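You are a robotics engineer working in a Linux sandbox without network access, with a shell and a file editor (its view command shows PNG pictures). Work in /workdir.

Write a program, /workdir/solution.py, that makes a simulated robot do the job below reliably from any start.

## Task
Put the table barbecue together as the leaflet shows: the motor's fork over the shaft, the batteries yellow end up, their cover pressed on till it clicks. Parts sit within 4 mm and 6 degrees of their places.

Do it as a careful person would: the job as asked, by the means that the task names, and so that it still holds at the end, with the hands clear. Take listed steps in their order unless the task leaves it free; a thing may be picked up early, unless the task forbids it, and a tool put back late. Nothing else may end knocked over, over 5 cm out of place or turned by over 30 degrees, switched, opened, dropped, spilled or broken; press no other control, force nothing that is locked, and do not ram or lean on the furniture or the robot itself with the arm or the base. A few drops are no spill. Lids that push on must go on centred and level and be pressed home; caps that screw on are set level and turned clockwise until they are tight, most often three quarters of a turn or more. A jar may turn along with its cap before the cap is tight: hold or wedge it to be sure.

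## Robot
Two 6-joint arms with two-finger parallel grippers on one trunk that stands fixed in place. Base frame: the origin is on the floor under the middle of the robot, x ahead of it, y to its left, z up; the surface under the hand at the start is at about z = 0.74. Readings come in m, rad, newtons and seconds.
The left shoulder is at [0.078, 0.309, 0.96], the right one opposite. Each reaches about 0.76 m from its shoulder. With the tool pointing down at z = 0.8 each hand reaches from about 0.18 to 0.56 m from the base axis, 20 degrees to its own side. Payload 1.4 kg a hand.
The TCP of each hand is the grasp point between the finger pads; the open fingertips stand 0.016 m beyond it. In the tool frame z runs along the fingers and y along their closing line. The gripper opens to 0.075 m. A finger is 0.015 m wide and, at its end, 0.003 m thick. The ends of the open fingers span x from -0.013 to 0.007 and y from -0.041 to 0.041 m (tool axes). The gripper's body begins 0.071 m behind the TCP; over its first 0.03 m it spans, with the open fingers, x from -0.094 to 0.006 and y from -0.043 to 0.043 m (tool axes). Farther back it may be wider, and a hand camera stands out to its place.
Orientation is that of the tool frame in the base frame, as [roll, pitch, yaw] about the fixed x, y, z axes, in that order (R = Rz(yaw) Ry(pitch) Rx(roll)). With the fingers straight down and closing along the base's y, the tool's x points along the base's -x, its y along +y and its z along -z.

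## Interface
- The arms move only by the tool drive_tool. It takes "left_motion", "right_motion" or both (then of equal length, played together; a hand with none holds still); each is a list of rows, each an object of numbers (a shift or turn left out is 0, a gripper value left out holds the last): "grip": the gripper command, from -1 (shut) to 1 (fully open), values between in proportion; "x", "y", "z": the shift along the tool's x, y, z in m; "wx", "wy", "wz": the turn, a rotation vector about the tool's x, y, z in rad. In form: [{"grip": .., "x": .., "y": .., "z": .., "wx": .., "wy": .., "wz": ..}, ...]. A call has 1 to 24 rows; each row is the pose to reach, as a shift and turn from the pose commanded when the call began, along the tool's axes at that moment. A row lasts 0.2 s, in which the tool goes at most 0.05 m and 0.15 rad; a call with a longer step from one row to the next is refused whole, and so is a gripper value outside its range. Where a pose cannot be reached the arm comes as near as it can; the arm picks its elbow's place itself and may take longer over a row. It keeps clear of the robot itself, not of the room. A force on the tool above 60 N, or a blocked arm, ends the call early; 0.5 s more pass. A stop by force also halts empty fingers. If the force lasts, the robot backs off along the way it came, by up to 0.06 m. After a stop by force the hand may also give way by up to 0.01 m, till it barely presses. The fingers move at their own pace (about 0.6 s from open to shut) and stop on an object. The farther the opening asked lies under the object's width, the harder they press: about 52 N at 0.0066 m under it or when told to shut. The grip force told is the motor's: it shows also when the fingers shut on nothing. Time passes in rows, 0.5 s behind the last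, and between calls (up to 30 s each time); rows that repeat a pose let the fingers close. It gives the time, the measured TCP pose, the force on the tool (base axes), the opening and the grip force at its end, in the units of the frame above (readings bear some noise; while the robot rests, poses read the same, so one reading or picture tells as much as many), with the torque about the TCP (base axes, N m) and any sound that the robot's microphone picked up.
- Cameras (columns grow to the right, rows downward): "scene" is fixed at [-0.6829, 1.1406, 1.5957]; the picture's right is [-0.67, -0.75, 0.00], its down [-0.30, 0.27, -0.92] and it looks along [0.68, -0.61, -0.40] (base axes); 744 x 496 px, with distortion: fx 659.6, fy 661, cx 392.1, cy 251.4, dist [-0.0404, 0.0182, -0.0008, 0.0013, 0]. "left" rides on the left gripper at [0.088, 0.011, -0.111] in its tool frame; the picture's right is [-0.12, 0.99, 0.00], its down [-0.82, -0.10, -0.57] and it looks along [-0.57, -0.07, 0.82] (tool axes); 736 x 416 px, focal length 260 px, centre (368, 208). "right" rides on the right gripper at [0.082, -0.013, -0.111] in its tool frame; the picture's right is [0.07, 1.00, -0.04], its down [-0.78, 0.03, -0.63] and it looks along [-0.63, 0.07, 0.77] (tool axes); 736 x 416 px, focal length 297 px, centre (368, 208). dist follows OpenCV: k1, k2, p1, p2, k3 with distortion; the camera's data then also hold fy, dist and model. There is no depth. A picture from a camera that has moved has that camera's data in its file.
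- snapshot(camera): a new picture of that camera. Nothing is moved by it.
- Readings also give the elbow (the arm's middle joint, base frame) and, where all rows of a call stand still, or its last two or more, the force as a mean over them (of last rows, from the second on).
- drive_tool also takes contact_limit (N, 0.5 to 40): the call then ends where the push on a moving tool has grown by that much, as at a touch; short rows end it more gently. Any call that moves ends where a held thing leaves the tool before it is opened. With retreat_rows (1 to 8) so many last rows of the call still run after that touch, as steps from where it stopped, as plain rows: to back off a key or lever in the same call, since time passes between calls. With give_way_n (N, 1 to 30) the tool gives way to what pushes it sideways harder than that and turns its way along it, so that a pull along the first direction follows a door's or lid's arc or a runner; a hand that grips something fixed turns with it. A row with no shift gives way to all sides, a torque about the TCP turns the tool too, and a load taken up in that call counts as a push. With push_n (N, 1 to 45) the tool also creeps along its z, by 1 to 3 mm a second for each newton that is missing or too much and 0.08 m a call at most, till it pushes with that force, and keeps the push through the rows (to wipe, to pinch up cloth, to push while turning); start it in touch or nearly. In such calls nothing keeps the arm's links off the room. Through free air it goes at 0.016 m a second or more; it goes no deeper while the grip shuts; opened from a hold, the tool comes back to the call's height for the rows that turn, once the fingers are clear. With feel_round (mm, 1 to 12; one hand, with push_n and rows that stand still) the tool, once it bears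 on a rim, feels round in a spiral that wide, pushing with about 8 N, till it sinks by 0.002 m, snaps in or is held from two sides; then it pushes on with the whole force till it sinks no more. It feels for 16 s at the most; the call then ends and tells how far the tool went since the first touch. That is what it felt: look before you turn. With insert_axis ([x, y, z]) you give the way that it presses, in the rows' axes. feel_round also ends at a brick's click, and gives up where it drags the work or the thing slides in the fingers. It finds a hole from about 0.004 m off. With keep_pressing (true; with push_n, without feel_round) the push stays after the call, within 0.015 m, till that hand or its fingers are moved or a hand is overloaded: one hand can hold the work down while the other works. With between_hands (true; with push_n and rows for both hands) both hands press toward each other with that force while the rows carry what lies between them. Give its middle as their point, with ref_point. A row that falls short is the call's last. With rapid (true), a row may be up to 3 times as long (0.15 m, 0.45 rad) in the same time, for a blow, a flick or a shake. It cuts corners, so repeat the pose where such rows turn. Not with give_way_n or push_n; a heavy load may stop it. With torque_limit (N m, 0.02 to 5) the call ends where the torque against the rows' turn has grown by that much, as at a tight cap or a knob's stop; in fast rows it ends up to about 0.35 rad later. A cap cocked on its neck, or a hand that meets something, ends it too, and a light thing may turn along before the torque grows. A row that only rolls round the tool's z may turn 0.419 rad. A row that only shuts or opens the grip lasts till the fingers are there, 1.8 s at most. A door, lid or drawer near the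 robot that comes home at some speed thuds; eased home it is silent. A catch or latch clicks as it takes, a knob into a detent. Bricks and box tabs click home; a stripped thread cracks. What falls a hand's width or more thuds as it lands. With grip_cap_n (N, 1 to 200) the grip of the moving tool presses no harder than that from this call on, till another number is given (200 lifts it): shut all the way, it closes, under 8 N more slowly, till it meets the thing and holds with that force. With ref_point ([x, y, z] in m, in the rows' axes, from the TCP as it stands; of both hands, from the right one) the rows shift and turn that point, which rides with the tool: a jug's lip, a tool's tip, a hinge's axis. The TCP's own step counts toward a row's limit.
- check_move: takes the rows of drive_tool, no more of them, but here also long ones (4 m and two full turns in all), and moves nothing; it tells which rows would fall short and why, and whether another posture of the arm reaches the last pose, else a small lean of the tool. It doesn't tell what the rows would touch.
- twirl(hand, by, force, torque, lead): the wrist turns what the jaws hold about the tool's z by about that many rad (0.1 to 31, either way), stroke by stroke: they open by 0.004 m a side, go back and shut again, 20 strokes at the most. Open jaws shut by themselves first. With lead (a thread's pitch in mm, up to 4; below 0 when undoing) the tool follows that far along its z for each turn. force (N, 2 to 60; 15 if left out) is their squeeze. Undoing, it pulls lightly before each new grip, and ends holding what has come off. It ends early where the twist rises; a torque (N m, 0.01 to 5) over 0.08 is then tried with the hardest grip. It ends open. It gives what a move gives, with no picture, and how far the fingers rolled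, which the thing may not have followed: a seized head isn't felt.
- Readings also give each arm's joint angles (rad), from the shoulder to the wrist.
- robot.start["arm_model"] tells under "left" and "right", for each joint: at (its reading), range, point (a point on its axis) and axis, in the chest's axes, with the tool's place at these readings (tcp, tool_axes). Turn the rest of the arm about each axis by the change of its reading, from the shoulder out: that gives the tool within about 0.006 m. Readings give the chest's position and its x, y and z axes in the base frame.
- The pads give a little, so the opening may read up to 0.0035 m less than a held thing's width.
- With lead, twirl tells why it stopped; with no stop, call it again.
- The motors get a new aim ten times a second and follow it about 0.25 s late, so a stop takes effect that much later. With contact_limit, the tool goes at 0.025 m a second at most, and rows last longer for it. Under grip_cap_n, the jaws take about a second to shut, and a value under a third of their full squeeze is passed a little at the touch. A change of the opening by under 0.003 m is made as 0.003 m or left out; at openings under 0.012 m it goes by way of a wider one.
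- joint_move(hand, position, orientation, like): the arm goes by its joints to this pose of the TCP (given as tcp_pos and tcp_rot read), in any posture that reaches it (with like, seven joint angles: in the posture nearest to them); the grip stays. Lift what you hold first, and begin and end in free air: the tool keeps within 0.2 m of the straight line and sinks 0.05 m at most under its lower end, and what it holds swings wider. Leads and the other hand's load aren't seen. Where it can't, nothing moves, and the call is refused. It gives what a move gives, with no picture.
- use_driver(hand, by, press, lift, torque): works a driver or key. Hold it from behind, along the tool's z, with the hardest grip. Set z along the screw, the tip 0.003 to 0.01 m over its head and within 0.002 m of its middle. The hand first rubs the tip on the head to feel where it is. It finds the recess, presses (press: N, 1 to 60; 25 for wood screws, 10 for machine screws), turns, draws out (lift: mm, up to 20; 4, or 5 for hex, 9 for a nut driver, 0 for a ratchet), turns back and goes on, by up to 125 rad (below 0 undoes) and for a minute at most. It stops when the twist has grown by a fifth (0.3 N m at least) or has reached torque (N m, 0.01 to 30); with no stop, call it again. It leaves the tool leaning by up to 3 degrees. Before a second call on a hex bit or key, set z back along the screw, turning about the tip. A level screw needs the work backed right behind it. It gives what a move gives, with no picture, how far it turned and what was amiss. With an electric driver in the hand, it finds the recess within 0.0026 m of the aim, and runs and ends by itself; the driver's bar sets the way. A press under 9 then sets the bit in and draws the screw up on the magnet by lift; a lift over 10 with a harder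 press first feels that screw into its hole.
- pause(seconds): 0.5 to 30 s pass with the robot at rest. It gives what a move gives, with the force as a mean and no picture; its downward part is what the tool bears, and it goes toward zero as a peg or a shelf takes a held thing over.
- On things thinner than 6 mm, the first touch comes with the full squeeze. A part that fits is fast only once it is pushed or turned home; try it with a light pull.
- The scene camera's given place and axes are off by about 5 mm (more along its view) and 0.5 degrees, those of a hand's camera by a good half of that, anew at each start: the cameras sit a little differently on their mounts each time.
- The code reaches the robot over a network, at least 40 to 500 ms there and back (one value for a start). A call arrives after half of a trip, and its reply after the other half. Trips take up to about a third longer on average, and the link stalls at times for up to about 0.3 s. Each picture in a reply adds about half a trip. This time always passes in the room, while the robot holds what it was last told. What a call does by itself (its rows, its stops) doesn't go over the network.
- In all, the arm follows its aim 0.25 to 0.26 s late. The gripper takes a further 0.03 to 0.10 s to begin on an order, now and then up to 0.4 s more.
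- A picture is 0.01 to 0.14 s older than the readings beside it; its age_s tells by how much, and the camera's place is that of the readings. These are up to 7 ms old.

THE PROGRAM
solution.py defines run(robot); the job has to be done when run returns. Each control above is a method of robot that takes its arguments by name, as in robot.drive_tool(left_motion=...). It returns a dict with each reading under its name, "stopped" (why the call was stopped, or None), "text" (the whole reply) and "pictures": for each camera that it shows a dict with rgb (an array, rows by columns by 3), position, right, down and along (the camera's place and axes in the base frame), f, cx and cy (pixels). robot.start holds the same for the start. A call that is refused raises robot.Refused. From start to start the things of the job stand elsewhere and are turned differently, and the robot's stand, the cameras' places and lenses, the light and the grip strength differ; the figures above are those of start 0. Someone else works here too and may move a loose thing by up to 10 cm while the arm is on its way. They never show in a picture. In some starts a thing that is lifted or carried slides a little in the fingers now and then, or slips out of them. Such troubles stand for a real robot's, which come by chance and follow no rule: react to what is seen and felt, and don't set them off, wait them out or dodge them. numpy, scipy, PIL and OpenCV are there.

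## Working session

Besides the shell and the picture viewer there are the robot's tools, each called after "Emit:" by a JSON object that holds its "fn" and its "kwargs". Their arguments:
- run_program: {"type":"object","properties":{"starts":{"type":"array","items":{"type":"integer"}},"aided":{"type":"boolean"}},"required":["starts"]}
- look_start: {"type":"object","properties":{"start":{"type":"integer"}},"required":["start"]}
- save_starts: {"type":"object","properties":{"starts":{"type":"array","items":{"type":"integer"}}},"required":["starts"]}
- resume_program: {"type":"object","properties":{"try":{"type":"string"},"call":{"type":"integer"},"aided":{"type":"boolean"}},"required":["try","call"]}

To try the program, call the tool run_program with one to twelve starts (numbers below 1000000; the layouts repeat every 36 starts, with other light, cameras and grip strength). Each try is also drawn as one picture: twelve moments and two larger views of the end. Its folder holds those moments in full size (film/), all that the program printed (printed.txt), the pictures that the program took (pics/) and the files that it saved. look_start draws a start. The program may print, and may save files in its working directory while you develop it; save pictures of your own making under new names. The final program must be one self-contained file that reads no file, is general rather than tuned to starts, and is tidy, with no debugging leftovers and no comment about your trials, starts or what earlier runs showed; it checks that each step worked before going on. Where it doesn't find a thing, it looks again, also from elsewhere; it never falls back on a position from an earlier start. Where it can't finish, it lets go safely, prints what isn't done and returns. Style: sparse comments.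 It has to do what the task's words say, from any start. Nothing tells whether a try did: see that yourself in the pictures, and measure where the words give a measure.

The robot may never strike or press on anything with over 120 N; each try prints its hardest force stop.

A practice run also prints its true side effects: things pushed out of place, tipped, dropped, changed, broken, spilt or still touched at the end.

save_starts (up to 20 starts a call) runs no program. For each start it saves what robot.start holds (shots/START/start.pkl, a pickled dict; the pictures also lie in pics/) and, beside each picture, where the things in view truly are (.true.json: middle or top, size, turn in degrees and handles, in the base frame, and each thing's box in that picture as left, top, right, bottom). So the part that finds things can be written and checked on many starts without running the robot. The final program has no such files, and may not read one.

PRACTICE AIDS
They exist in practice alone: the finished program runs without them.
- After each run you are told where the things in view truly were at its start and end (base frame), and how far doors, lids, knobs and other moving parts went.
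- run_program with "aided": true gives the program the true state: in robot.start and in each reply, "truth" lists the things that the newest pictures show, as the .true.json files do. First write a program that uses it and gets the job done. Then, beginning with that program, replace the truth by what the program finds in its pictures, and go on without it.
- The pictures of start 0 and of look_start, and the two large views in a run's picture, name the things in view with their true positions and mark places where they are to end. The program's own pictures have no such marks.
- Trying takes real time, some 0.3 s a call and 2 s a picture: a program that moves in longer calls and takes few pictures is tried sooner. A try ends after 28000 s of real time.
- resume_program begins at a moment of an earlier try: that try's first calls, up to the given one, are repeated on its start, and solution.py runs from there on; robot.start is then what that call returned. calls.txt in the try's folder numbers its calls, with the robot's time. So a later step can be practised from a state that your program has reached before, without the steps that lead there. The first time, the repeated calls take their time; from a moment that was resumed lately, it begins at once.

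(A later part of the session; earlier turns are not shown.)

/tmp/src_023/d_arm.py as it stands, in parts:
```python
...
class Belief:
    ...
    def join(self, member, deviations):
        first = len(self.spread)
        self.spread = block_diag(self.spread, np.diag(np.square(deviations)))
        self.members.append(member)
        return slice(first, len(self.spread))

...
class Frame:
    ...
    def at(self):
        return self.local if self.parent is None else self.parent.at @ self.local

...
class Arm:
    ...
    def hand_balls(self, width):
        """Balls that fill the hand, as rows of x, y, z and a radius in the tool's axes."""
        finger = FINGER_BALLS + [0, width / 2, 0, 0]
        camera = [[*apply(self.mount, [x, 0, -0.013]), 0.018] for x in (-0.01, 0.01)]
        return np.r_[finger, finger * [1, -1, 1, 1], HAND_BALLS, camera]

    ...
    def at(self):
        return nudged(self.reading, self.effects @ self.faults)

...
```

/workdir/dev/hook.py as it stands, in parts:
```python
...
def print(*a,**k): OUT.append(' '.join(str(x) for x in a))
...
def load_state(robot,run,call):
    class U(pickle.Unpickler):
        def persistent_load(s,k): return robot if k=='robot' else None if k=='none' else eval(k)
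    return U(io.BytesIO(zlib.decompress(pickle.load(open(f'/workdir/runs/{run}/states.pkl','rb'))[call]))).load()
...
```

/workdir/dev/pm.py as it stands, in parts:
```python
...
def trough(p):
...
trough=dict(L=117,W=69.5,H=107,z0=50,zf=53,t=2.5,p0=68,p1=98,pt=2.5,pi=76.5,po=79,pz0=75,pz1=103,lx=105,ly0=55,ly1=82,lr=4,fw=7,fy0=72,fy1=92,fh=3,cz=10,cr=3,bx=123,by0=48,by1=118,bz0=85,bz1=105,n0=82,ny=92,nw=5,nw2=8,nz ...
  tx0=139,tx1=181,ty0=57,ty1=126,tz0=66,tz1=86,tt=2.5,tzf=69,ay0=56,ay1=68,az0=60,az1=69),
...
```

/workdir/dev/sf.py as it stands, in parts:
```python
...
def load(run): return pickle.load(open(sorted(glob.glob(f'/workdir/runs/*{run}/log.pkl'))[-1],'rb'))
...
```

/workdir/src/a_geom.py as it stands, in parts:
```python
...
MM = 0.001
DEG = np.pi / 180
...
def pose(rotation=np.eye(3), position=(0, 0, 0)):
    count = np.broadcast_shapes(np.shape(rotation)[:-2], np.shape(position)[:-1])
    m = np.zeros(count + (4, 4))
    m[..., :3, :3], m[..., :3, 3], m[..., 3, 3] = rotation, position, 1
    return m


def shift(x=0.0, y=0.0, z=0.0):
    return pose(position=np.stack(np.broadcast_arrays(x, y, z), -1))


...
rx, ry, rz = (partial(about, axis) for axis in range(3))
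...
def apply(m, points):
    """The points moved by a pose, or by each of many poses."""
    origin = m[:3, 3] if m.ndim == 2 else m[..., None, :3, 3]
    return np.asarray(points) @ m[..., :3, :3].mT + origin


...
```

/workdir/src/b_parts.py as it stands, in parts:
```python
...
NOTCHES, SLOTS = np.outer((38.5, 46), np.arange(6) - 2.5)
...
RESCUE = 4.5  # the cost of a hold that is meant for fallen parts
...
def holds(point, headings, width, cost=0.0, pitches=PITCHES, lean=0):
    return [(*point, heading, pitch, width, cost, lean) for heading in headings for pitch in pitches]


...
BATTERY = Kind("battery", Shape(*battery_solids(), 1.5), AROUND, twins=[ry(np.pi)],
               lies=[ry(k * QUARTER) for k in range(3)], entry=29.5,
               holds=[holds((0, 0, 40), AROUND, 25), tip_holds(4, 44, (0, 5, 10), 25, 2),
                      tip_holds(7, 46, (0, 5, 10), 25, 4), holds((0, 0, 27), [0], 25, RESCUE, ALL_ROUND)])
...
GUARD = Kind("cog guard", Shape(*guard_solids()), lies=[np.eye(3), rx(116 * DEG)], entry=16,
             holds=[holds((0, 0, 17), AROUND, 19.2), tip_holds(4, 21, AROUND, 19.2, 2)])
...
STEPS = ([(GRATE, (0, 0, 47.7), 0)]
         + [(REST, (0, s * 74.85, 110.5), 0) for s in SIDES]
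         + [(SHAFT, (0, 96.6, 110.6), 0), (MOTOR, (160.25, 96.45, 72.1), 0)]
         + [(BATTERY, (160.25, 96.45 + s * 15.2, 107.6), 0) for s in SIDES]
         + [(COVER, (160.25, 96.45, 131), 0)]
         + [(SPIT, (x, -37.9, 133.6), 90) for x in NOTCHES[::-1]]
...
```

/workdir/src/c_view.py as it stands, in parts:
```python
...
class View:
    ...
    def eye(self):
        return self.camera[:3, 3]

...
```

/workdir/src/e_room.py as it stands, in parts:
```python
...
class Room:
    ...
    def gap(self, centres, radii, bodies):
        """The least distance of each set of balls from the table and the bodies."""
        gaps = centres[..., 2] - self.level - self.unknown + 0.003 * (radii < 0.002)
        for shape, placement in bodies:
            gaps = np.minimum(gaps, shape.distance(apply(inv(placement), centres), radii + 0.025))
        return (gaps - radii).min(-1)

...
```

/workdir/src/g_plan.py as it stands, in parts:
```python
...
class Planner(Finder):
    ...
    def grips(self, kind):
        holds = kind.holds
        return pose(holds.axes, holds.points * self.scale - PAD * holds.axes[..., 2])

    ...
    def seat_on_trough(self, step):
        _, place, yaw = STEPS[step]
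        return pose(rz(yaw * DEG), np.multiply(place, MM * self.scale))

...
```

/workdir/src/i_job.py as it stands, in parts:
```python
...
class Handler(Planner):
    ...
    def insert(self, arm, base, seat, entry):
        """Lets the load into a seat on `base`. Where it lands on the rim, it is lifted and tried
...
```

```bash
cd /workdir && ls runs | tail -12 && cat dev/hook.py && grep -n "lowered\|  over\|  down\|  end" runs/024_start48/out.txt | tail -62 | sed 's/  */ /g' | cut -c1-170
```

```text
023_start48
023_start49
023_start54
023_start55
024_start40
024_start42
024_start43
024_start48
024_start49
024_start51
024_start54
024_start55
# ---- dev hooks: logging
import pickle, time, traceback, builtins
np.set_printoptions(precision=2,suppress=True,linewidth=200)
LOG=[]; FITS=[]; OUT=[]; T0=time.time()
def print(*a,**k): OUT.append(' '.join(str(x) for x in a))
def say(*a): print(*a); builtins.print(*a)
NOTES=[]
def note(a):
    print('NOTE',a,len(LOG))
    if len(a)<3 or a not in NOTES[-1:]: NOTES.append(a)
class Tap:
    def __init__(s,r): s.r=r; s.start=r.start; s.Refused=r.Refused; LOG.append(('start',{},s.slim(r.start))); s.clock=0
    def slim(s,r):
        r=dict(r); r['pictures']={c:{**p,'rgb':cv2.imencode('.png',p['rgb'])[1]} for c,p in r.get('pictures',{}).items()}; return r
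    def __getattr__(s,n):
        def f(**k):
            try: r=getattr(s.r,n)(**k)
            except s.r.Refused as e: print('   REFUSED',n,e); LOG.append((n,k,{'refused':str(e)})); raise
            LOG.append((n,k,s.slim(r))); s.clock=r.get('clock',s.clock)
            odd={a:b for a,b in r.items() if not a.startswith(('left_','right_','chest','left joints','right joints')) and a not in('text','pictures','clock','truth','taken','stopped','stops so far')}
            if odd or r['stopped']: print('   !!',len(LOG)-1,n,str(odd or r['stopped'])[:260])
            return r
        return f
_fit=Room.fit
def fit(s,view,thing,*a,**k):
    t=time.time(); F=_fit(s,view,thing,*a,**k); d=twist_between(thing.at,F.at)/sigmas(1,1,1,1,1,1)
    sl,no=s.expect(view,thing)
    FITS.append(dict(pic=view.id,kind=thing.kind.name,camera=view.camera,guess=thing.at,at=F.at,scale=s.scale,score=F.score,length=F.length,spread=sl@s.belief.spread@sl.T+no,others=[(o.kind.name,o.at) for o in s.things if o is not thing]))
    print(f'     fit {len(FITS)-1} pic {view.id} {thing.kind.name} {F.score:.2f}/{F.length:.0f} d',d.round(1),f'scale {s.scale:.4f}')
    return F
Room.fit=fit
MASKS={}
def tight(s,arm,g,path):
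    G=s.clearance(arm,path,arm.width,s.load_of(arm)); G0=s.clearance(arm,path,arm.width); A=s.gap_between_arms(arm,path)-.02; k=np.minimum(G,A).argmin()
    c,r,tool=arm.balls(path[k],arm.width)
    if arm.held: l=apply(tool,s.load_of(arm)); c=np.r_[c,l]; r=np.r_[r,0*l[:,0]]
    w=min([(s.gap(c,r,[t.body]),t.kind.name) for t in s.things if t is not arm.held]+[(s.gap(c,r,[(TRUNK,np.eye(4))]),'trunk')])
    print(f'  TIGHT {g:.2f} at {k}/{len(path)} all {G[k]*1000:.0f} noload {G0[k]*1000:.0f} arms {A[k]*1000:.0f} {w[1]} {w[0]*1000:.0f}',path[0],path[-1])
Room.tight=tight
_look=Room.look
def look(s,arm=None):
    v=_look(s,arm); v.id=len(LOG)-1; MASKS[v.id]=np.packbits(v.clear); return v
Room.look=look
def finish():
    import re
    say(re.sub(r'(spit:[lr]\d+@-?\d+ ){6}','SP ',' '.join(NOTES)).replace(' is not where it should be',' LOST').replace('[the ','[')[:900],f'{time.time()-T0:.0f}s')
    open('out.txt','w').write('\n'.join(OUT)); pickle.dump(dict(log=LOG,fits=FITS,masks=MASKS),open('log.pkl','wb')); pickle.dump(STATES,open('states.pkl','wb'))
import io,zlib,glob
STATES={}
def dump_state(job):
    G={id(v):k for k,v in globals().items() if isinstance(v,(Kind,Shape)) or isinstance(v,type) and v.__module__==Job.__module__}
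    G.update({id(k):f'LEAFLETS[{i}]' for i,k in enumerate(LEAFLETS)})
    class P(pickle.Pickler):
        def persistent_id(s,o): return 'robot' if o is job.robot else 'none' if isinstance(o,View) else G.get(id(o))
    b=io.BytesIO(); P(b).dump(job); STATES[len(LOG)-1]=zlib.compress(b.getvalue(),1); print('STATE',len(LOG)-1)
def load_state(robot,run,call):
    class U(pickle.Unpickler):
        def persistent_load(s,k): return robot if k=='robot' else None if k=='none' else eval(k)
    return U(io.BytesIO(zlib.decompress(pickle.load(open(f'/workdir/runs/{run}/states.pkl','rb'))[call]))).load()
def dumping(cls,name):
    f=getattr(cls,name)
    def g(s,*a,**k):
        if isinstance(s.robot,Tap): dump_state(s)
        return f(s,*a,**k)
    setattr(cls,name,g)
dumping(Job,'act')
def tru(*names):
    r=[r for _,_,r in LOG if r.get('truth')]
    return ' | '.join(f"{x['name'].split()[-1]} {x['centre']} {x['yaw']:.0f} t{x.get('tilt')}" for x in (r[-1]['truth'] if r else []) if x['name'].split()[-1] in names)
def truths():
    T={}
    for _,_,r in LOG:
        t=r.get('truth') or []
        if isinstance(t,dict): t=t['things']
        N={}
        for a in t: N.setdefault(a['name'].split()[-1],{})[tuple(a['centre'])]=a
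        for n,v in N.items():
            if len(v)>=len(T.get(n,[])): T[n]=list(v.values())
    return T
def from_truth(job,T,wide=sigmas(3,3,.3,.15,.15,2)):
    s=T['trough'][0]['size'][0]/.312; z=T['trough'][0]['foot_top_z'][0]+.002
    job.belief.scale=s; job.table.local[2,3]=z
    P=lambda t,dy=0:pose(rz((t['yaw']+dy)*DEG),(*t['centre'][:2],z))
    job.add(TROUGH,P(T['trough'][0])@shift(-.025*s,-.0225*s),wide)
    for n,k in dict(grate=GRATE,battery=BATTERY,cover=COVER,guard=GUARD).items():
        for t in T.get(n,[]): job.add(k,P(t),wide)
    job.add(MOTOR,P(T['motor'][0])@shift(.0055*s),wide)
    for n,k,dy in (('rest',REST_RACK,0),('shaft',CRADLE,0),('spit',SPIT_RACK,90)):
        M=P(T[n][0],dy); M[:2,3]=np.mean([t['centre'][:2] for t in T[n]],0); M=M@shift(-STOCK[k][0][1][0]*MM*s)
        job.add(k,M,wide)
    if 'leaflet' in T: job.add(LEAFLETS[9],T['leaflet'],wide)
def assign(job):
    job.trough=job.all(TROUGH)[0]; job.parts=[]
    for kind,*_ in STEPS: job.parts.append([t for t in job.all(kind) if t not in job.parts][0])
    job.mark_table()
2199: lowered [ 0.9 0.6 -0.1 0.2 -0.3 -0.1]
2209: end spit [True] [ 0.8 1.4 -0.1 -0. -0.1 -0. ]
2250: over [-0. -0.] [-0.46 -0.09 28.3 -0.2 0.2 0.07] miss [-0.14 0.44 -0.13 0.17 0.23 0.07] [-3.2 3.9 -0.4]
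2265: over [-0. -0.] [-0.13 0.52 24.31 -0.08 -0.09 0.19] miss [ 0.49 0.19 0.76 -0.09 0.07 0.2 ] [ 0. 0.2 -0.1]
2266: over [-0. -0.] [-0.38 -1.08 18.94 -0.18 0.11 -0.22] miss [-1.09 0.25 -0.53 0.07 0.2 -0.21] [ 1.2 -0.8 -0.3]
2267: down 15 [-0.53 0.6 -0.43 0.02 0.09 -0.09] [ 0.3 -0.5 0.8]
2268: down 11 [-0.52 0.75 0.47 0.02 0.09 -0.09] [ 0.6 -0.4 0. ]
2269: down 7 [-0. -0.49 0.17 -0.08 -0.03 -0.19] [-1.6 1.8 -0.6]
2270: down 3 [-0.08 -0.73 0.77 -0.08 -0.03 -0.19] [0.5 0.3 0.5]
2271: down -1 [-0.17 -0.66 0.4 -0.19 -0.04 -0.19] [-1.2 0.7 0.5]
2286: lowered [ 0.8 -0.1 -0.4 -0.1 -0.2 -0.1]
2296: end spit [True] [ 0.5 0.5 -0.1 -0. -0. -0.2]
2337: over [-0. -0.] [-0.02 0.58 29.32 0. -0.05 -0.04] miss [ 0.6 0.11 0.72 -0.05 -0. -0.03] [ 1.1 -1. 0.9]
2352: over [-0. -0.] [ 0.17 1.3 24.6 0.14 -0.02 0. ] miss [ 1.31 0.01 1. -0.01 -0.14 -0. ] [0.7 0. 0. ]
2353: over [-0. -0.] [ 0.09 -0.63 19.07 0.03 0.09 -0.13] miss [-0.58 -0.13 -0.48 0.1 -0.01 -0.14] [ 2.8 -0.6 0.7]
2354: down 15 [-0.43 -0.08 -0.16 0.1 -0.01 -0.14] [ 2. -0.2 0.2]
2355: down 11 [-0.52 -0.02 0.35 -0.02 -0.02 -0.14] [ 1. 0.3 -0.4]
2356: down 7 [-0.32 -0.26 0.06 0.1 -0.01 -0.14] [-3. 1.7 -0.8]
2357: down 3 [-0.2 -0.39 0.27 -0. -0.13 -0.13] [0. 0.4 0.3]
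2358: down -1 [-0.2 -0.43 0.42 0.1 -0. -0.14] [-2.2 1.8 0.3]
2373: lowered [ 0. -0.7 -0.1 -0. 0.2 -0.2]
2383: end spit [True] [ 0.1 -0.8 -0. -0. 0.1 -0.2]
2424: over [-0. -0.] [-0.79 -0.2 28.48 -0.06 0.19 0.12] miss [-0.28 0.77 -0.01 0.2 0.08 0.11] [ 0.9 -0.9 0.1]
2439: over [-0. -0.] [-0.2 0.14 24.57 0.02 0. 0.18] miss [ 0.13 0.22 1.02 0.02 -0.03 0.18] [0. 1.2 0.9]
2440: over [-0. -0.] [ 0.39 0.57 19.3 -0.07 0.09 -0.21] miss [ 0.64 -0.31 -0.19 0.06 0.09 -0.21] [-0.1 -0.1 -0.6]
2441: down 15 [-0.41 -0.33 -0.49 0.18 0.11 -0.32] [1.9 0.2 0.7]
2442: down 11 [-0.31 0.33 -0.6 0.18 0.11 -0.32] [0.4 0.3 1.3]
2443: down 7 [ 0.39 0. 0.8 0.08 -0.01 -0.29] [ 0.3 -0.5 0.1]
2444: down 3 [-0.19 -0.43 -0.6 0.07 -0. -0.29] [ 1.6 -0.4 0.8]
2445: down -1 [ 0.51 -0.06 1.33 -0.03 -0.12 -0.26] [ 2.8 -1.1 6.9]
2460: lowered [ 0.3 -0.4 0.5 0.1 0.5 -0.3]
2470: end spit [True] [ 0.9 -0.4 0.2 -0. 0.1 -0.2]
2511: over [-0. -0.] [-0.2 -0.82 27.61 -0.24 0.17 -0.08] miss [-0.74 0.12 -0.83 0.14 0.26 -0.08] [ 5.9 -3.4 0. ]
2526: over [-0. -0.] [ 0.46 -0.37 24.2 -0.1 -0.09 -0. ] miss [-0.24 -0.47 0.65 -0.1 0.08 0.01] [ 1.4 -0.9 0.4]
2527: over [-0. -0.] [-0.33 -0.27 19.77 -0.2 -0.09 0.05] miss [-0.26 0.3 0.25 -0.11 0.19 0.07] [ 2.1 -1.2 0.7]
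2528: down 15 [ 0.45 -0.03 1.26 -0.21 0.02 0.03] [ 0. -0.9 0.8]
2529: down 11 [ 0.23 0.04 0.57 -0.21 0.03 0.03] [ 2.7 -0.5 0.5]
2530: down 7 [ 0.6 -0.29 0.47 -0.21 0.03 0.02] [ 2.7 -0.4 0.7]
2531: down 3 [ 0.98 -0.12 0.97 -0.31 -0.08 0.19] [-0.2 0.3 0.1]
2532: down -1 [ 2.06 -2.15 2.72 -0.85 -0.41 0.03] [1.5 0. 1. ]
2547: lowered [ 2.8 1.1 2.3 0.2 -0.9 -0.2]
2557: end spit [True] [ 0.8 1. -0.5 -0. -0.2 -0.5]
2598: over [-0. -0.] [-0.68 0.48 27.8 0.04 0.23 -0.06] miss [ 0.46 0.74 -0.73 0.22 -0.02 -0.07] [ 3.3 -1. 0.5]
2613: over [-0. -0.] [-0.13 0.22 24.5 0.05 -0.1 -0.14] miss [ 0.27 0.16 0.93 -0.11 -0.06 -0.13] [ 1.9 -0.2 -0.3]
2614: over [-0. -0.] [ 0.35 -0.28 19.81 0.05 -0.1 -0.2 ] miss [-0.16 -0.37 0.24 -0.11 -0.06 -0.19] [ 1.8 0.2 -0.6]
2615: down 15 [ 0.14 0.32 -0.15 -0.11 -0.05 -0.14] [-5.5 1.8 -0.3]
2616: down 11 [-0.59 -0.31 0.46 -0.11 -0.05 -0.14] [-3.3 1.6 0.4]
2617: down 7 [-0.02 -0.13 0.87 -0.09 -0.13 -0.13] [-0.6 0.6 0.6]
2618: down 3 [-0.03 -0.55 0.07 -0.09 -0.13 -0.13] [-0.2 0.6 0.1]
2619: down -1 [ 0.45 -0.47 0.72 -0.09 -0.13 -0.02] [0.9 0.2 0.9]
2634: lowered [ 0.7 -0. -0.1 0. -0.3 -0.1]
2644: end spit [True] [ 0.8 -0. -0.4 0. -0.3 -0.4]
2681: over [-0. -0.] [ 0.63 -0.43 28.69 -0.15 -0.15 -0.05] miss [-0.65 0.27 1.15 0.12 0.17 -0.06] [-0.1 0.6 0.7]
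2696: over [-0. -0.] [ 0.14 -0.39 21.59 0.18 -0.13 -0.08] miss [-0.2 0.42 -0.89 -0.21 0.1 -0.08] [ 2.4 -0.2 0.2]
2697: over [-0. -0.] [ 0.27 0.24 17.36 0.22 -0.14 -0.15] miss [-0.23 -0.19 -1.13 -0.26 0.11 -0.14] [ 1.7 1.4 -0.1]
2698: down 14 [-0.65 0.3 -0.76 -0.14 0.1 -0.01] [0.9 0.4 0.1]
2699: down 10 [-0.6 0.38 0.51 -0.13 0.16 -0.01] [-1.4 0.1 -0.3]
2700: down 6 [-0.67 0.07 0.3 -0.12 0.16 -0.01] [-0.5 0.6 -0.3]
2701: down 2 [-0.73 0.25 0.27 -0.12 0.16 -0.01] [1.1 0.2 3. ]
2702: down -1 [-0.89 0.54 2.43 -0.12 0.16 -0.01] [2.5 1.3 6.3]
2717: lowered [ 1. -0.4 2. 0.1 0.1 -0.1]
2727: end cog guard [True] [ 0.5 -0.4 1.1 0.2 0.1 -0.1]
```

```bash
cd /workdir && cat > /tmp/sp.py <<'E'
# per placed spit/shaft: truth series (axial coordinate, z) around the last lowering
import sys,pickle,glob; sys.path.insert(0,'/workdir/src')
from b_parts import *
np.set_printoptions(precision=1,suppress=True,linewidth=200)
name=sys.argv[1]
for run in sys.argv[2:]:
    D=pickle.load(open(sorted(glob.glob(f'/workdir/runs/*{run}/log.pkl'))[-1],'rb'))
    S={}
    for i,(n,k,r) in enumerate(D['log']):
        N={}
        for x in r.get('truth') or []: N.setdefault(x['name'].split()[-1],[]).append(x)
        if 'trough' not in N: continue
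        t=N['trough'][0]; s=t['size'][0]/.312
        M=pose(rz(t['yaw']*DEG),(*t['centre'][:2],t['foot_top_z'][0]+.002))@shift(-.025*s,-.0225*s)
        for x in N.get(name,[]):
            p=apply(inv(M),x['centre'])/s/MM
            if name=='spit':
                j=np.abs(NOTCHES-p[0]).argmin()
                if abs(p[0]-NOTCHES[j])>6 or abs(p[1]+38)>12 or p[2]>150: continue
                v=(round(p[1]+37.7,1),round(p[2]-133.6,1))
            else:
                j=0
                if abs(p[0])>12 or abs(p[1]-96.6)>6 or p[2]>126: continue
                v=(round(p[0],1),round(p[2]-110.6,1))
            L=S.setdefault(j,[])
            if not L or abs(L[-1][1][0]-v[0])>.35 or abs(L[-1][1][1]-v[1])>.6: L.append((i,v))
    print(run)
    for j,L in sorted(S.items())[::-1]: print(' ',j,' '.join(f'{i}:{a:+.1f}@{z:.0f}' for i,(a,z) in L))
E
python /tmp/sp.py spit 024_start48 024_start54 024_start42; python /tmp/sp.py shaft 024_start48 024_start54 024_start55 024_start40 024_start42 024_start49 024_start51
```

```text
024_start48
  5 464:+0.4@16 465:+0.4@12 466:+0.4@8 467:+0.4@3 468:+1.4@0 576:+2.4@0
  4 491:+0.4@16 492:+0.4@12 493:+1.4@8 494:+1.4@4 495:+1.4@0
  3 518:+0.6@16 519:+0.6@13 520:+0.6@8 521:+0.6@4 522:+0.6@0 576:+1.6@0
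  2 545:+2.9@14 546:+1.9@10 547:+2.9@8 548:+2.9@1 549:+2.9@0
  1 573:-2.0@12 574:-2.0@8 575:-2.0@4 576:+1.2@2 578:+0.2@0
  0 599:+0.2@16 600:+0.2@12 601:+0.2@8 602:+0.2@3 603:+1.2@0
024_start54
  5 477:+2.7@15 478:+2.7@11 479:+2.7@7 480:+2.7@3 481:+2.7@-0
  4 504:+2.0@15 505:+2.0@11 506:+2.0@7 507:+2.0@3 508:+2.0@-0
  3 531:+1.2@14 532:+1.2@11 533:+1.3@7 534:+1.3@2 535:+1.3@-0
  2 558:+1.6@15 559:+1.5@10 560:+1.6@7 561:+1.5@3 562:+1.5@-0
  1 585:+0.8@15 586:+0.8@10 587:+0.8@7 588:+0.8@4 589:+3.0@1 591:+3.0@-0
  0 612:+0.1@13 613:+1.1@10 614:+1.1@6 615:+1.2@4 616:+2.2@-0
024_start42
  5 410:+1.4@15 411:+1.4@10 412:+1.4@6 413:+1.4@2 414:+2.3@-0
  4 438:+0.4@15 439:+1.5@12 440:+1.5@8 441:+1.5@3 442:+1.5@1 444:+1.5@-0 469:+2.4@-0 471:+1.5@-0
  3 466:+0.5@11 467:+0.5@8 468:+0.5@5 469:+1.4@2 471:+1.4@-0
  2 492:+0.6@15 493:-0.4@11 494:+0.6@7 495:+0.7@4 496:+0.7@-0
  1 519:+0.7@14 520:+0.8@10 521:-0.3@5 522:+0.7@2 523:+0.8@1 525:+0.8@-0
  0 546:-0.3@12 547:-1.3@8 548:-1.2@6 549:+0.9@2 550:+1.9@2 552:+1.9@-0
024_start48
  0 219:-2.0@14 220:-2.0@10 221:-2.1@6 222:-2.1@3 223:-3.1@2
024_start54
  0 256:-2.2@15 257:-2.2@10 258:-2.3@7 259:-2.3@3 260:-2.3@0 295:-3.3@0
024_start55
  0 178:-2.1@14 179:-2.3@8 180:-2.3@4 181:-3.5@2 182:-3.5@1
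024_start40
  0 274:-2.1@14 275:-2.1@10 276:-2.9@6 277:-2.1@1 280:-2.9@1
024_start42
  0 210:-0.8@13 211:-2.7@9 212:-1.8@5 213:-2.7@2 214:-3.7@0 249:+1.5@0 363:+0.2@0 365:+1.6@0 380:+1.3@3 381:+1.3@0
024_start49
  0 241:+5.4@12 242:+5.4@9 243:+5.1@7 244:+2.9@5 245:+2.0@1
024_start51
  0 230:+2.0@14 231:+2.0@9 232:+2.0@6 233:+1.9@2 234:+1.9@0
```

```bash
cd /workdir && for r in 48 54 42; do grep "NOTE spit" runs/024_start$r/out.txt | tr '\n' ' '; echo; done; cat dev/r4.py; cat dev/replay.py | head -40; for r in 54 42; do grep "  down" runs/024_start$r/out.txt | tail -15 | head -10| sed 's/  */ /g'; done
```

```text
NOTE spit:l3@10 447 NOTE spit:l3@10 475 NOTE spit:l3@10 502 NOTE spit:l4@20 529 NOTE spit:l5@30 556 NOTE spit:l6@40 583 
NOTE spit:l2@0 460 NOTE spit:l2@0 488 NOTE spit:l2@0 515 NOTE spit:l3@10 542 NOTE spit:l5@30 569 NOTE spit:l6@40 596 
NOTE spit:l2@0 392 NOTE spit:l2@0 421 NOTE spit:l2@0 449 NOTE spit:l3@10 476 NOTE spit:l4@20 503 NOTE spit:l5@30 530 
def run(robot):
    tap=Tap(robot)
    try:
        job=load_state(tap,'020_start27',31); arm=job.arms[0]; t=job.all(COVER)[0]; job.park(job.arms[1]); M=sigmas(1,1,1,1,1,1)
        def pos(): return np.array([x['centre'] for x in LOG[-1][2]['truth'] if 'cover' in x['name']][0])
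        for i,(pitch,roll,depth,side) in enumerate([(65,-90,4,0),(75,-90,4,1),(65,-90,8,-1),(65,90,4,1),(65,-60,4,-1),(60,-40,4,1),(55,-90,4,-1),(65,-90,1.5,1),(55,-15,4,-1),(80,-90,4,1)]):
            top=apply(t.body[1],[0,0,.0287]); radial=np.arctan2(*(top-arm.foot)[1::-1])
            axes=rz(radial)@ry(-pitch*DEG)@DOWN@rz(roll*DEG); tips=finger_sections()[0]*MM+[0,WIDEST/2,0]; tips=np.r_[tips,tips*[1,-1,1]]@axes.T
            tool=pose(axes,top+.004*rz(radial)[:,0]-tips[tips[:,2].argmin()]); touch=inv(t.at)@tool
            a,sp=arm.solve(tool); g=job.clearance(arm,a,WIDEST,ignore=[t])
            if sp<.02 or g<.006: say(pitch,roll,'skip',round(sp,2),round(g,3)); continue
            job.travel(arm,shift(z=.012)@tool,WIDEST); t.loosen(PUSHED); job.track(job.look(arm),t); arm.trim()
            arm.move(shift(z=.008)@t.at@touch); arm.trim()
            P=shift(z=-depth*MM)@t.at@touch; arm.move(P,.003); p0=pos(); m0=arm.miss/M; f0=arm.force
            way=-.014*rz(radial+side*1.3)[:,0]; arm.move(shift(*way)@P,.005); d=pos()-p0
            say(pitch,roll,depth,'moved',round(d@unit(way)/MM),m0[2].round(1),(arm.miss/M)[2].round(1),f0[2],arm.force[2])
            t.local=inv(job.table.at)@shift(*d[:2])@t.at
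            arm.move(shift(z=.02)@arm.aim,.008)
    except Exception: say(traceback.format_exc()[-700:])
    finish()
# replay.py RUN: runs solution.py on the logged replies of RUN (writes out.txt etc. to /tmp/replay)
import sys,os,pickle,cv2,glob
os.environ['OMP_NUM_THREADS']=os.environ['OPENBLAS_NUM_THREADS']='1'
L=pickle.load(open(sorted(glob.glob(f'/workdir/runs/*{sys.argv[1]}/log.pkl'))[-1],'rb'))['log']; END=int(sys.argv[2]) if len(sys.argv)>2 else len(L)
def fat(r): return {**r,'pictures':{c:{**p,'rgb':cv2.imdecode(p['rgb'],1)} for c,p in r['pictures'].items()}}
class R:
    class Refused(Exception): pass
    start=fat(L[0][2]); i=0
    def __getattr__(s,n):
        def f(**k):
            s.i+=1
            assert s.i<END and L[s.i][0]==n,(s.i,n)
            if 'refused' in L[s.i][2]: raise s.Refused(L[s.i][2]['refused'])
            return fat(L[s.i][2])
        return f
os.makedirs('/tmp/replay',exist_ok=True); sys.path.insert(0,'/workdir'); import solution; os.chdir('/tmp/replay')
if os.environ.get('PROF'):
    import cProfile,pstats; cProfile.run('solution.run(R())','/tmp/prof'); pstats.Stats('/tmp/prof').sort_stats('cumtime').print_stats(28)
else: solution.run(R())
 down 10 [ 3.14 1.03 5.3 0.27 -0.94 -0.18] [0.8 2. 3.6]
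 down 14 [ 0.76 0.53 2.31 0.22 -0.19 0.06] [ 1. 0.3 -0.2]
 down 10 [ 2.7 1.27 5.41 0.62 -0.83 -0.02] [1.7 1.6 2.7]
 down 14 [ 0.7 0.76 2.08 0.24 -0.3 -0.06] [ 1.4 1.6 -0.6]
 down 10 [ 3.24 1.8 5.38 0.59 -1. -0.17] [1.7 1.4 3.8]
 down 14 [ 0.86 0.15 1.78 0.23 -0.38 -0.02] [0.8 0.1 2.3]
 down 10 [ 2.5 1.29 5.18 0.62 -0.9 -0.15] [-0.6 0. 3.3]
 down 14 [ 0.36 0.56 2.82 0.12 -0.37 0.05] [ 0. -0.1 0.9]
 down 15 [ 0.59 0.39 2.04 0.2 0.01 -0.12] [3.3 2.3 0.6]
 down 11 [ 3.23 2.14 4.74 0.68 -0.75 -0.18] [1.9 2.1 3.3]
 down 15 [-0.35 -0.15 -0.63 0.08 0. -0.13] [-2.7 1.7 -1.1]
 down 11 [-0.05 0.37 -0.34 0.08 -0.1 -0.04] [ 1.6 -0.4 -0.3]
 down 7 [-0.95 0.3 -1.34 0.08 0.01 -0.13] [ 3.5 -1.1 -1. ]
 down 3 [-0.25 0.43 -0.25 0.07 -0.04 0. ] [ 1.1 -0.5 -0.1]
 down -1 [ 0.75 0.46 2.13 -0.04 -0.15 0.04] [0.3 0. 0.8]
 down 15 [-1.35 0.7 -2.16 -0.05 0.32 -0.08] [ 5.1 -1.3 -0.2]
 down 11 [-1.56 1.22 -1.97 0.07 0.17 -0.06] [ 2.6 -1.5 0.4]
 down 7 [-0.37 0.94 -0.98 -0.03 -0.13 -0.06] [ 0.8 0.6 -0.1]
 down 3 [ 0.22 -0.93 -0.29 -0.54 -0.4 -0.27] [ 3.6 -1.4 1.6]
 down -1 [ 0.81 -1.61 2.88 -0.83 -0.5 -0.16] [-0.2 0. 1.5]
```

```bash
cd /workdir && cat > /tmp/rc.py <<'E'
import sys,os,pickle,cv2,glob
sys.path.insert(0,'/workdir'); import solution; from solution import *
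run=sys.argv[1]; S=pickle.load(open(f'/workdir/runs/{run}/states.pkl','rb'))
call=max(k for k in S if k<=int(sys.argv[2])); job=load_state(None,run,call)
self=job; arm=job.arms[0]
for step in map(int,sys.argv[3].split(',')):
    kind,size=STEPS[step][0],pose(np.eye(3)*self.scale)
    bodies=[self.trough.body]+[(STEPS[k][0].shape,self.trough.at@self.seat_on_trough(k)@size) for k in range(step)]
    tools=self.trough.at@self.seat_on_trough(step)@self.grips(kind)
    print(kind.name)
    last=None
    for h,(t,row) in enumerate(zip(tools,kind.holds.rows)):
        if row[6]>=RESCUE or (kind in (BATTERY,GUARD) and row[3]%90): continue
        balls=arm.hand_balls(kind.holds.widths[h]*self.scale+0.004); radii=balls[:,3]+0.005*(balls[:,3]>0.008)
        g=self.gap(apply(t,balls[:,:3]),radii,bodies)
        key=tuple(row[[0,1,2,3,7]])
        if key!=last: builtins.print('\n ',kind.name,np.array(key),end=' '); last=key
        builtins.print(f'{row[4]:.0f}:{g*1000:.1f}',end=' ')
E
python /tmp/rc.py 024_start48 556 1,3,4,6,7,12,14
```

```text
  spit rest [-38.5   0.   19.    0.    0. ] -30:9.8 -15:10.7 0:12.3 10:11.5 20:10.9 30:10.6 40:10.5 47:9.0 52:2.8 56:-2.0 60:-6.4 
  spit rest [-38.5   0.   19.  180.    0. ] -30:-9.2 -15:7.7 0:12.3 10:11.5 20:10.9 30:10.6 40:10.5 47:5.5 52:-8.3 56:-11.0 60:-20.8 
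  spit rest [ 0.  0. 19.  0.  0.] -30:-14.7 -15:6.1 0:12.3 10:11.5 20:10.9 30:9.4 40:4.3 47:7.5 52:6.6 56:8.4 60:8.4 
  spit rest [  0.   0.  19. 180.   0.] -30:-14.7 -15:6.1 0:12.3 10:11.5 20:10.9 30:10.6 40:10.5 47:9.1 52:9.3 56:9.2 60:4.2 
  spit rest [38.5  0.  19.   0.   0. ] -30:-9.2 -15:6.1 0:12.3 10:11.5 20:10.9 30:5.4 40:-7.6 47:-13.5 52:-9.3 56:-15.6 60:-19.5 
  spit rest [ 38.5   0.   19.  180.    0. ] -30:9.8 -15:10.7 0:12.3 10:11.5 20:10.9 30:10.6 40:10.5 47:9.0 52:2.8 56:-2.0 60:-6.4 
  worm shaft [-40.   0.   2.   0.   0.] -30:-15.5 -15:-7.0 0:1.5 10:0.6 20:0.5 30:-3.5 40:-8.4 47:-10.0 52:-10.0 56:-10.0 60:-10.0 
  worm shaft [-40.   0.   2. 180.   0.] -30:-13.4 -15:-15.7 0:0.5 10:0.6 20:-0.7 30:-3.5 40:-20.1 47:-23.7 52:-24.2 56:-21.8 60:-21.0 
  worm shaft [-40.   0.   2.   0.  -8.] -30:-17.6 -15:-1.7 0:6.6 10:6.2 20:4.8 30:1.3 40:-2.9 47:-5.1 52:-5.7 56:-8.9 60:-11.4 
  worm shaft [-40.   0.   2. 180.  -8.] -30:-12.7 -15:-11.1 0:2.9 10:6.2 20:4.8 30:-5.2 40:-16.5 47:-22.4 52:-24.3 56:-22.0 60:-23.1 
  worm shaft [0. 0. 2. 0. 0.] -30:-15.5 -15:-7.0 0:1.5 10:0.6 20:0.1 30:-3.5 40:-8.4 47:-10.0 52:-10.8 56:-10.9 60:-10.9 
  worm shaft [  0.   0.   2. 180.   0.] -30:-15.5 -15:-7.0 0:1.5 10:0.6 20:0.1 30:-3.5 40:-8.4 47:-10.0 52:-10.8 56:-10.9 60:-11.9 
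  worm shaft [ 0.  0.  2.  0. -8.] -30:-17.6 -15:-3.4 0:6.6 10:6.2 20:4.8 30:-2.2 40:-2.9 47:-5.1 52:-5.7 56:-7.9 60:-8.9 
  worm shaft [  0.   0.   2. 180.  -8.] -30:-17.6 -15:-3.4 0:6.6 10:6.2 20:4.8 30:-0.9 40:-2.9 47:-5.1 52:-5.7 56:-7.9 60:-8.9 
  worm shaft [40.  0.  2.  0.  0.] -30:-13.4 -15:-15.7 0:0.5 10:0.6 20:-0.7 30:-4.5 40:-20.3 47:-18.3 52:-21.2 56:-21.8 60:-21.0 
  worm shaft [ 40.   0.   2. 180.   0.] -30:-15.5 -15:-7.0 0:1.5 10:0.6 20:0.5 30:-3.5 40:-8.4 47:-10.0 52:-10.0 56:-10.0 60:-10.0 
  worm shaft [40.  0.  2.  0. -8.] -30:-12.7 -15:-11.1 0:2.9 10:6.2 20:4.8 30:-5.6 40:-17.4 47:-16.7 52:-21.2 56:-21.8 60:-21.0 
  worm shaft [ 40.   0.   2. 180.  -8.] -30:-17.6 -15:-1.7 0:6.6 10:6.2 20:4.8 30:1.3 40:-2.9 47:-5.1 52:-5.7 56:-8.9 60:-11.4 
  motor [ 0.  0. 50.  0.  0.] -30:24.6 -15:25.2 0:21.8 10:14.7 20:9.3 30:5.7 40:1.7 47:-1.4 52:-13.3 56:-24.3 60:-22.3 
  motor [  0.   0.  50. 180.   0.] -30:-10.0 -15:4.6 0:8.7 10:9.8 20:14.5 30:21.5 40:22.9 47:22.9 52:22.9 56:23.1 60:23.2 
  motor [ 0.  0. 58. 90.  0.] -30:-0.5 -15:1.9 0:3.9 10:3.9 20:4.9 30:6.5 40:7.1 47:-1.7 52:-2.2 56:-5.6 60:-5.6 
  motor [  0.   0.  58. -90.   0.] -30:6.7 -15:8.5 0:6.1 10:2.8 20:0.1 30:1.0 40:2.1 47:1.0 52:3.4 56:2.5 60:1.2 
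  battery [ 0.  0. 40.  0.  0.] -30:-0.2 -15:-0.8 0:-0.6 10:-0.9 20:-0.6 30:-0.6 40:-0.5 47:-3.7 52:-15.3 56:-16.6 60:-16.6 
  battery [ 0.  0. 40. 90.  0.] -30:-0.0 -15:0.9 0:2.5 10:1.7 20:1.1 30:0.8 40:0.7 47:0.8 52:-4.6 56:-5.3 60:-5.3 
  battery [  0.   0.  40. 180.   0.] -30:-0.2 -15:-0.8 0:-0.6 10:-0.9 20:-0.6 30:-0.6 40:-0.5 47:-0.6 52:-0.6 56:-0.6 60:-0.5 
  battery [  0.   0.  40. 270.   0.] -30:-0.0 -15:0.9 0:2.5 10:1.7 20:1.1 30:0.8 40:0.7 47:0.8 52:1.0 56:1.1 60:1.3 
  battery [-4.  0. 44.  0.  0.] 46:-0.1 48:-2.5 50:-7.7 52:-12.5 54:-16.0 56:-16.6 58:-16.6 60:-16.6 62:-16.6 64:-16.6 66:-19.1 
  battery [-7.  0. 46.  0.  0.] 46:0.7 48:-0.6 50:-5.8 52:-10.8 54:-15.0 56:-16.6 58:-16.6 60:-16.6 62:-16.6 64:-16.6 66:-17.5 
  battery cover [ 0.  0. 17. 90.  0.] -30:2.2 -15:2.2 0:2.4 10:3.9 20:4.7 30:5.1 40:5.7 47:5.7 52:-1.6 56:-2.2 60:-1.8 
  battery cover [  0.   0.  17. -90.   0.] -30:5.7 -15:5.7 0:5.7 10:5.7 20:5.7 30:4.0 40:2.3 47:2.0 52:1.9 56:1.8 60:0.9 
  battery cover [ 0.  0. 21.  0.  0.] -30:7.8 -15:8.5 0:9.6 10:9.0 20:8.6 30:8.4 40:8.3 47:8.3 52:0.3 56:-1.4 60:-5.7 
  battery cover [  0.   0.  21. 180.   0.] -30:7.8 -15:8.5 0:9.6 10:9.0 20:8.6 30:8.4 40:8.3 47:8.4 52:8.5 56:8.6 60:8.8 
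  battery cover [ -0. -14.  21.  90.   0.] 46:5.7 48:4.1 50:0.2 52:-2.9 54:-4.9 56:-5.3 58:-5.3 60:-5.3 62:-5.3 64:-5.6 66:-5.6 
  battery cover [ -0.  14.  21. -90.   0.] 46:2.7 48:2.7 50:2.7 52:2.7 54:2.7 56:2.8 58:2.8 60:2.8 62:2.8 64:2.8 66:2.8 
  battery cover [ -0. -26.  22.  90.   0.] 46:6.2 48:6.2 50:3.5 52:0.7 54:-1.1 56:-1.8 58:-1.9 60:-2.2 62:-2.6 64:-5.6 66:-5.6 
  battery cover [ -0.  26.  22. -90.   0.] 46:3.5 48:3.5 50:3.5 52:3.5 54:3.5 56:3.5 58:3.9 60:3.8 62:3.8 64:3.8 66:3.8 
  spit [0. 0. 0. 0. 0.] -30:-9.4 -15:19.9 0:24.7 10:24.0 20:20.1 30:14.7 40:9.5 47:5.7 52:2.5 56:-0.1 60:-2.6 
  spit [  0.   0.   0. 180.   0.] -30:-3.4 -15:3.7 0:10.7 10:16.1 20:20.1 30:21.0 40:8.2 47:0.0 52:0.3 56:0.3 60:-5.1 
  spit [35.  0.  0.  0.  0.] -30:2.6 -15:17.2 0:25.5 10:25.1 20:26.1 30:26.7 40:18.6 47:12.5 52:8.8 56:9.2 60:7.4 
  spit [ 35.   0.   0. 180.   0.] -30:2.7 -15:19.4 0:25.5 10:25.1 20:26.1 30:26.7 40:25.5 47:25.3 52:20.2 56:15.8 60:11.5 
  spit [-80.   0.   0.   0.   0.] -30:-2.8 -15:5.8 0:13.8 10:13.8 20:13.6 30:13.4 40:12.6 47:12.3 52:11.8 56:11.3 60:9.2 
  spit [-80.   0.   0. 180.   0.] -30:10.7 -15:12.6 0:13.2 10:13.7 20:13.5 30:13.3 40:12.3 47:-0.5 52:-8.3 56:-7.8 60:-2.7 
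  cog guard [ 0.  0. 17.  0.  0.] -30:11.4 -15:14.6 0:15.3 10:15.7 20:16.1 30:16.7 40:17.2 47:11.0 52:6.1 56:5.4 60:4.5 
  cog guard [ 0.  0. 17. 90.  0.] -30:17.8 -15:16.6 0:16.2 10:16.4 20:17.0 30:17.8 40:19.0 47:19.1 52:11.6 56:2.1 60:-8.9 
  cog guard [  0.   0.  17. 180.   0.] -30:11.4 -15:14.6 0:15.3 10:15.7 20:16.1 30:16.7 40:16.2 47:2.3 52:-11.5 56:-22.7 60:-33.8 
  cog guard [  0.   0.  17. 270.   0.] -30:14.7 -15:15.2 0:15.2 10:15.8 20:16.7 30:17.9 40:18.0 47:17.7 52:17.2 56:16.9 60:16.7 
  cog guard [-4.  0. 21.  0.  0.] 46:18.1 48:15.1 50:12.9 52:11.0 54:9.8 56:9.4 58:9.0 60:8.5 62:7.8 64:6.8 66:5.7 
  cog guard [-0. -4. 21. 90.  0.] 46:19.5 48:19.7 50:17.9 52:12.5 54:7.5 56:5.8 58:0.5 60:-4.9 62:-10.4 64:-15.7 66:-20.5 
  cog guard [  4.  -0.  21. 180.   0.] 46:9.1 48:3.6 50:-2.0 52:-7.5 54:-13.1 56:-18.7 58:-24.2 60:-29.8 62:-35.3 64:-34.5 66:-34.7 
  cog guard [  0.   4.  21. 270.   0.] 46:23.4 48:23.2 50:23.0 52:22.9 54:22.7 56:22.6 58:22.4 60:22.3 62:22.2 64:22.1 66:22.0 
```

```bash
cd /workdir && cat /tmp/sb.py; for r in 48 54 55 40 42 49 51; do echo == $r; awk '/NOTE shaft/{p=1} /NOTE motor/{p=0} p&&/NOTE|offset|lowered|  end|fit.*shaft/' runs/024_start$r/out.txt | sed 's/  */ /g;s/ scale.*//;s/worm shaft//' | awk '!/^ fit/||$4!=last{print} /^ fit/{last=$4}' | head -14 | tr '\n' ';' ; echo; done
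```

```text
import sys; sys.path.insert(0,'/workdir/dev')
from sf import *
K=sys.argv[1]; a,b=map(int,sys.argv[2].split(':'))
for run in sys.argv[3:]:
    D=load(run); seen=set(); o=[]; pics=sorted({F['pic'] for F in D['fits'] if F['kind']==K and F['pic']>33})[a:b]
    ax={F['pic']:F['guess'] for F in D['fits'][::-1] if F['kind']==K}
    s0=[x for _,_,r in D['log'][:1] for x in r['truth'] if 'trough' in x['name']][0]['size'][0]/.312
    L={}
    for F in D['fits']:
        if F['pic'] in pics: L.setdefault((F['pic'],F['kind']),[]).append(F)
    for (p,k),FF in L.items():
        if k not in (K,'trough','cradle of the shaft'): continue
        F=FF[9] if len(FF) in (11,12) and K=='spit' else FF[0]
        m={'trough':np.array([.0252,.0227,.0825]),K:np.zeros(3)}.get(k,np.array([0,0,.0219]))*F['scale']
        T=[np.array(x['centre']) for x in D['log'][p][2]['truth'] if x['name'].split()[-1]==k.split()[-1]]
        if not T: continue
        t=min(T,key=lambda c:norm(c-apply(F['at'],m)))
        A=ax[p][:3,:3]; sg=np.sign(A[:,0]@F['camera'][:3,2]); e=lambda M:((apply(M,m)-t)/MM)@A[:,0]*(sg if K!='spit' else 1)
        o.append(f"{p}{k[0]} {e(F['guess']):.1f}>{e(F['at']):.1f}")
    print(run,f"s {s0:.3f}/{F['scale']:.3f} dir{sg:.0f}",' '.join(o))
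== 48
NOTE shaft:r79@0 205; fit 1033 pic 206 cradle of the shaft 0.75/786 d [ 0.8 2.3 -0.7 0.1 -0.1 0.3]; fit 1037 pic 209 cradle of the shaft 0.80/705 d [ 1.1 0.3 -0.2 0.1 -0.1 0.1]; offset [ 1.01 -0.27 0.29 0.04 0.06 -0.04]; fit 1041 pic 212  0.44/394 d [ 0. -0.1 -0. -0. 0.3 -0.4]; fit 1044 pic 215  0.35/388 d [-0. 0.1 0.1 0. -0.4 0.2]; fit 1047 pic 217  0.35/394 d [ 0. -0.2 -0.2 0. -0.2 0.1]; fit 1050 pic 224  0.39/389 d [-0.1 0.2 0.1 0.1 -0.7 0.1]; lowered [-1.8 -0.8 0.7 0. 1.1 -0.1]; fit 1053 pic 229  0.60/556 d [-0. 0.1 0.1 0. -0.3 -0.3]; end  [True] [-2. -0.8 0.1 0. 0. -0.3];
== 54
NOTE shaft:r82@30 240; fit 1058 pic 242 cradle of the shaft 0.73/898 d [-1.1 1.6 0.7 0. 0.1 0.1]; fit 1062 pic 245 cradle of the shaft 0.76/990 d [-0.2 1.3 0.2 0. 0. 0.1]; offset [ 0.76 0.8 0.03 -0.09 0.04 0.23]; fit 1066 pic 248  0.61/405 d [-0. 0.1 0.3 -0.1 0.3 0.1]; fit 1069 pic 252  0.61/403 d [ 0. -0.1 0.2 -0. 0.1 0.1]; fit 1072 pic 254  0.56/407 d [ 0. -0.1 0.2 -0. -0. 0. ]; fit 1075 pic 261  0.56/398 d [-0. -0.1 0.3 0. -0.2 -0. ]; lowered [-0. -0.5 1.4 -0.3 0.3 -0.3]; fit 1078 pic 266  0.57/450 d [ 0.1 0.3 1.2 0. 0.1 -0.2]; end  [True] [-0.3 -0.4 0. -0. 0.1 -0. ];NOTE aside 267;
== 55
NOTE shaft:r80@10 164; fit 990 pic 165 cradle of the shaft 0.79/981 d [ 0.5 2.8 0.4 0. -0.1 0.3]; fit 994 pic 168 cradle of the shaft 0.84/972 d [-0.1 0. 0.1 -0.1 -0.1 0. ]; offset [ 0.25 -1.07 -0.92 0.24 0.18 -0.03]; fit 998 pic 171  0.56/445 d [-0. 0.3 0.2 0. -0.3 -0.1]; fit 1001 pic 174  0.50/447 d [-0. 0. 0. 0.1 -0.4 -0. ]; fit 1004 pic 176  0.44/454 d [ 0. -0.1 -0.1 0. -0.2 -0.1]; fit 1007 pic 183  0.41/454 d [ 0.1 -0.2 -0.3 0. -0.1 -0. ]; lowered [-2. -0.6 1.3 -0.1 0.4 0. ]; fit 1010 pic 188  0.61/560 d [ 0.4 -0. 0. 0.2 -0.7 -0.2]; end  [True] [-1.9 -0.5 0. -0. 0. -0. ];NOTE aside 189;
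== 40
NOTE shaft:r81@20 260; fit 1324 pic 261 cradle of the shaft 0.70/950 d [ 0.9 2.4 0.6 0.1 -0.1 0.4]; fit 1328 pic 264 cradle of the shaft 0.77/1009 d [ 0.3 -0.1 0.3 -0.1 -0.1 0.1]; offset [ 0.35 -0.24 -0.3 0.09 0.11 0.28]; fit 1332 pic 267  0.50/421 d [-0.1 0.3 0. 0. 0. -0.1]; fit 1335 pic 270  0.44/431 d [ 0.1 -0.2 -0.1 -0.2 0.2 -0.1]; fit 1338 pic 272  0.43/431 d [-0. -0. 0. -0.1 0.1 0. ]; fit 1341 pic 279  0.49/431 d [-0. -0. -0. 0. -0. 0.]; lowered [-0.5 0.6 1.5 0.1 -0. -0.1]; fit 1344 pic 284  0.57/506 d [ 0.5 -1. -2.2 1.1 -1.4 0. ]; end  [True] [-0.7 1.3 -5. 0. 6.9 -0.7];NOTE ? 285; fit 1354 pic 287  0.61/636 d [ 0.6 0.8 -1.5 0.4 -0.6 -0.1]; fit 1356 pic 289  0.63/145 d [-0.2 0.3 -0.5 0. 0. -0. ];
== 42
NOTE shaft:r79@0 195; fit 1232 pic 196 cradle of the shaft 0.78/919 d [-0.9 2.4 -0.6 0.1 -0.1 0.3]; fit 1236 pic 199 cradle of the shaft 0.79/799 d [ 0.2 0.8 -0. 0. -0. 0.1]; offset [-0.87 -0.67 1.36 -0.03 -0.15 0.08]; fit 1240 pic 202  0.58/406 d [-0. 0.4 0.2 0. -0.3 0. ]; fit 1243 pic 206  0.46/415 d [ 0. -0.4 -0.2 -0. 0. -0.1]; fit 1246 pic 208  0.39/412 d [ 0. -0.2 -0.2 0. -0.2 -0.1]; fit 1249 pic 215  0.37/415 d [ 0. -0.2 -0.3 0. -0.1 -0.1]; lowered [-1.4 -0. 1.2 -0.2 0.2 -0.4]; fit 1252 pic 220  0.53/578 d [ 0.1 -0.7 -0.8 -0.1 1. -0.2]; end  [True] [-1. 0.1 -3.7 0. -4.8 0.4];NOTE ? 221; fit 1262 pic 223  0.70/693 d [-0.1 2.2 -0. 0. -0.1 -0.1]; fit 1264 pic 225  0.69/512 d [-0.1 1.1 -0.5 0.1 -0.8 0.2];
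== 49
NOTE shaft:r81@20 226; fit 1155 pic 227 cradle of the shaft 0.82/928 d [ 0.8 1.9 0.7 0.1 -0.1 0.2]; fit 1159 pic 230 cradle of the shaft 0.87/954 d [-0.2 0.6 0. 0.1 -0. 0.1]; offset [-0.21 0.3 -0.46 0.09 0.03 0.12]; fit 1163 pic 233  0.54/424 d [-0.1 0.2 0.4 -0.1 0.5 -0.1]; fit 1166 pic 237  0.51/425 d [-0. 0. 0.2 0. -0.1 0.2]; fit 1169 pic 239  0.38/424 d [ 0. -0. 0.1 -0.1 0.3 0.1]; fit 1172 pic 246  0.40/422 d [-0. 0. 0.1 0.1 -0.2 0. ]; lowered [-2.2 -0.2 0.9 -0.2 0.6 -0.2]; fit 1175 pic 251  0.58/498 d [-0.2 -0.7 -1.9 0.2 -0.5 -0.2]; end  [True] [-1.1 0.5 -0.1 0. -0. -0.1];
== 51
NOTE shaft:r79@0 216; fit 1109 pic 217 cradle of the shaft 0.82/712 d [ 0.6 2.6 0.2 0.1 -0.1 0.2]; fit 1113 pic 220 cradle of the shaft 0.83/624 d [ 0.4 0.3 -0. 0.1 -0. 0.1]; offset [ 0.14 -0.46 -1.2 0.27 0.12 -0.09]; fit 1117 pic 223  0.47/337 d [ 0. 0.1 0. 0. 0.1 -0.2]; fit 1120 pic 226  0.48/338 d [-0. 0.1 0. 0. -0.2 0.1]; fit 1123 pic 228  0.45/338 d [ 0. -0.1 -0.1 -0. 0.1 -0. ]; fit 1126 pic 235  0.40/338 d [ 0. 0. -0.1 0. -0.2 -0. ]; lowered [ 0.9 -0.5 -0.4 -0.2 -0.1 -0.2]; fit 1129 pic 240  0.59/504 d [-0.1 -0. -0.9 -0. 0.6 -0.1]; end  [True] [ 1.2 -0.3 -0. 0. -0. -0.1];
```

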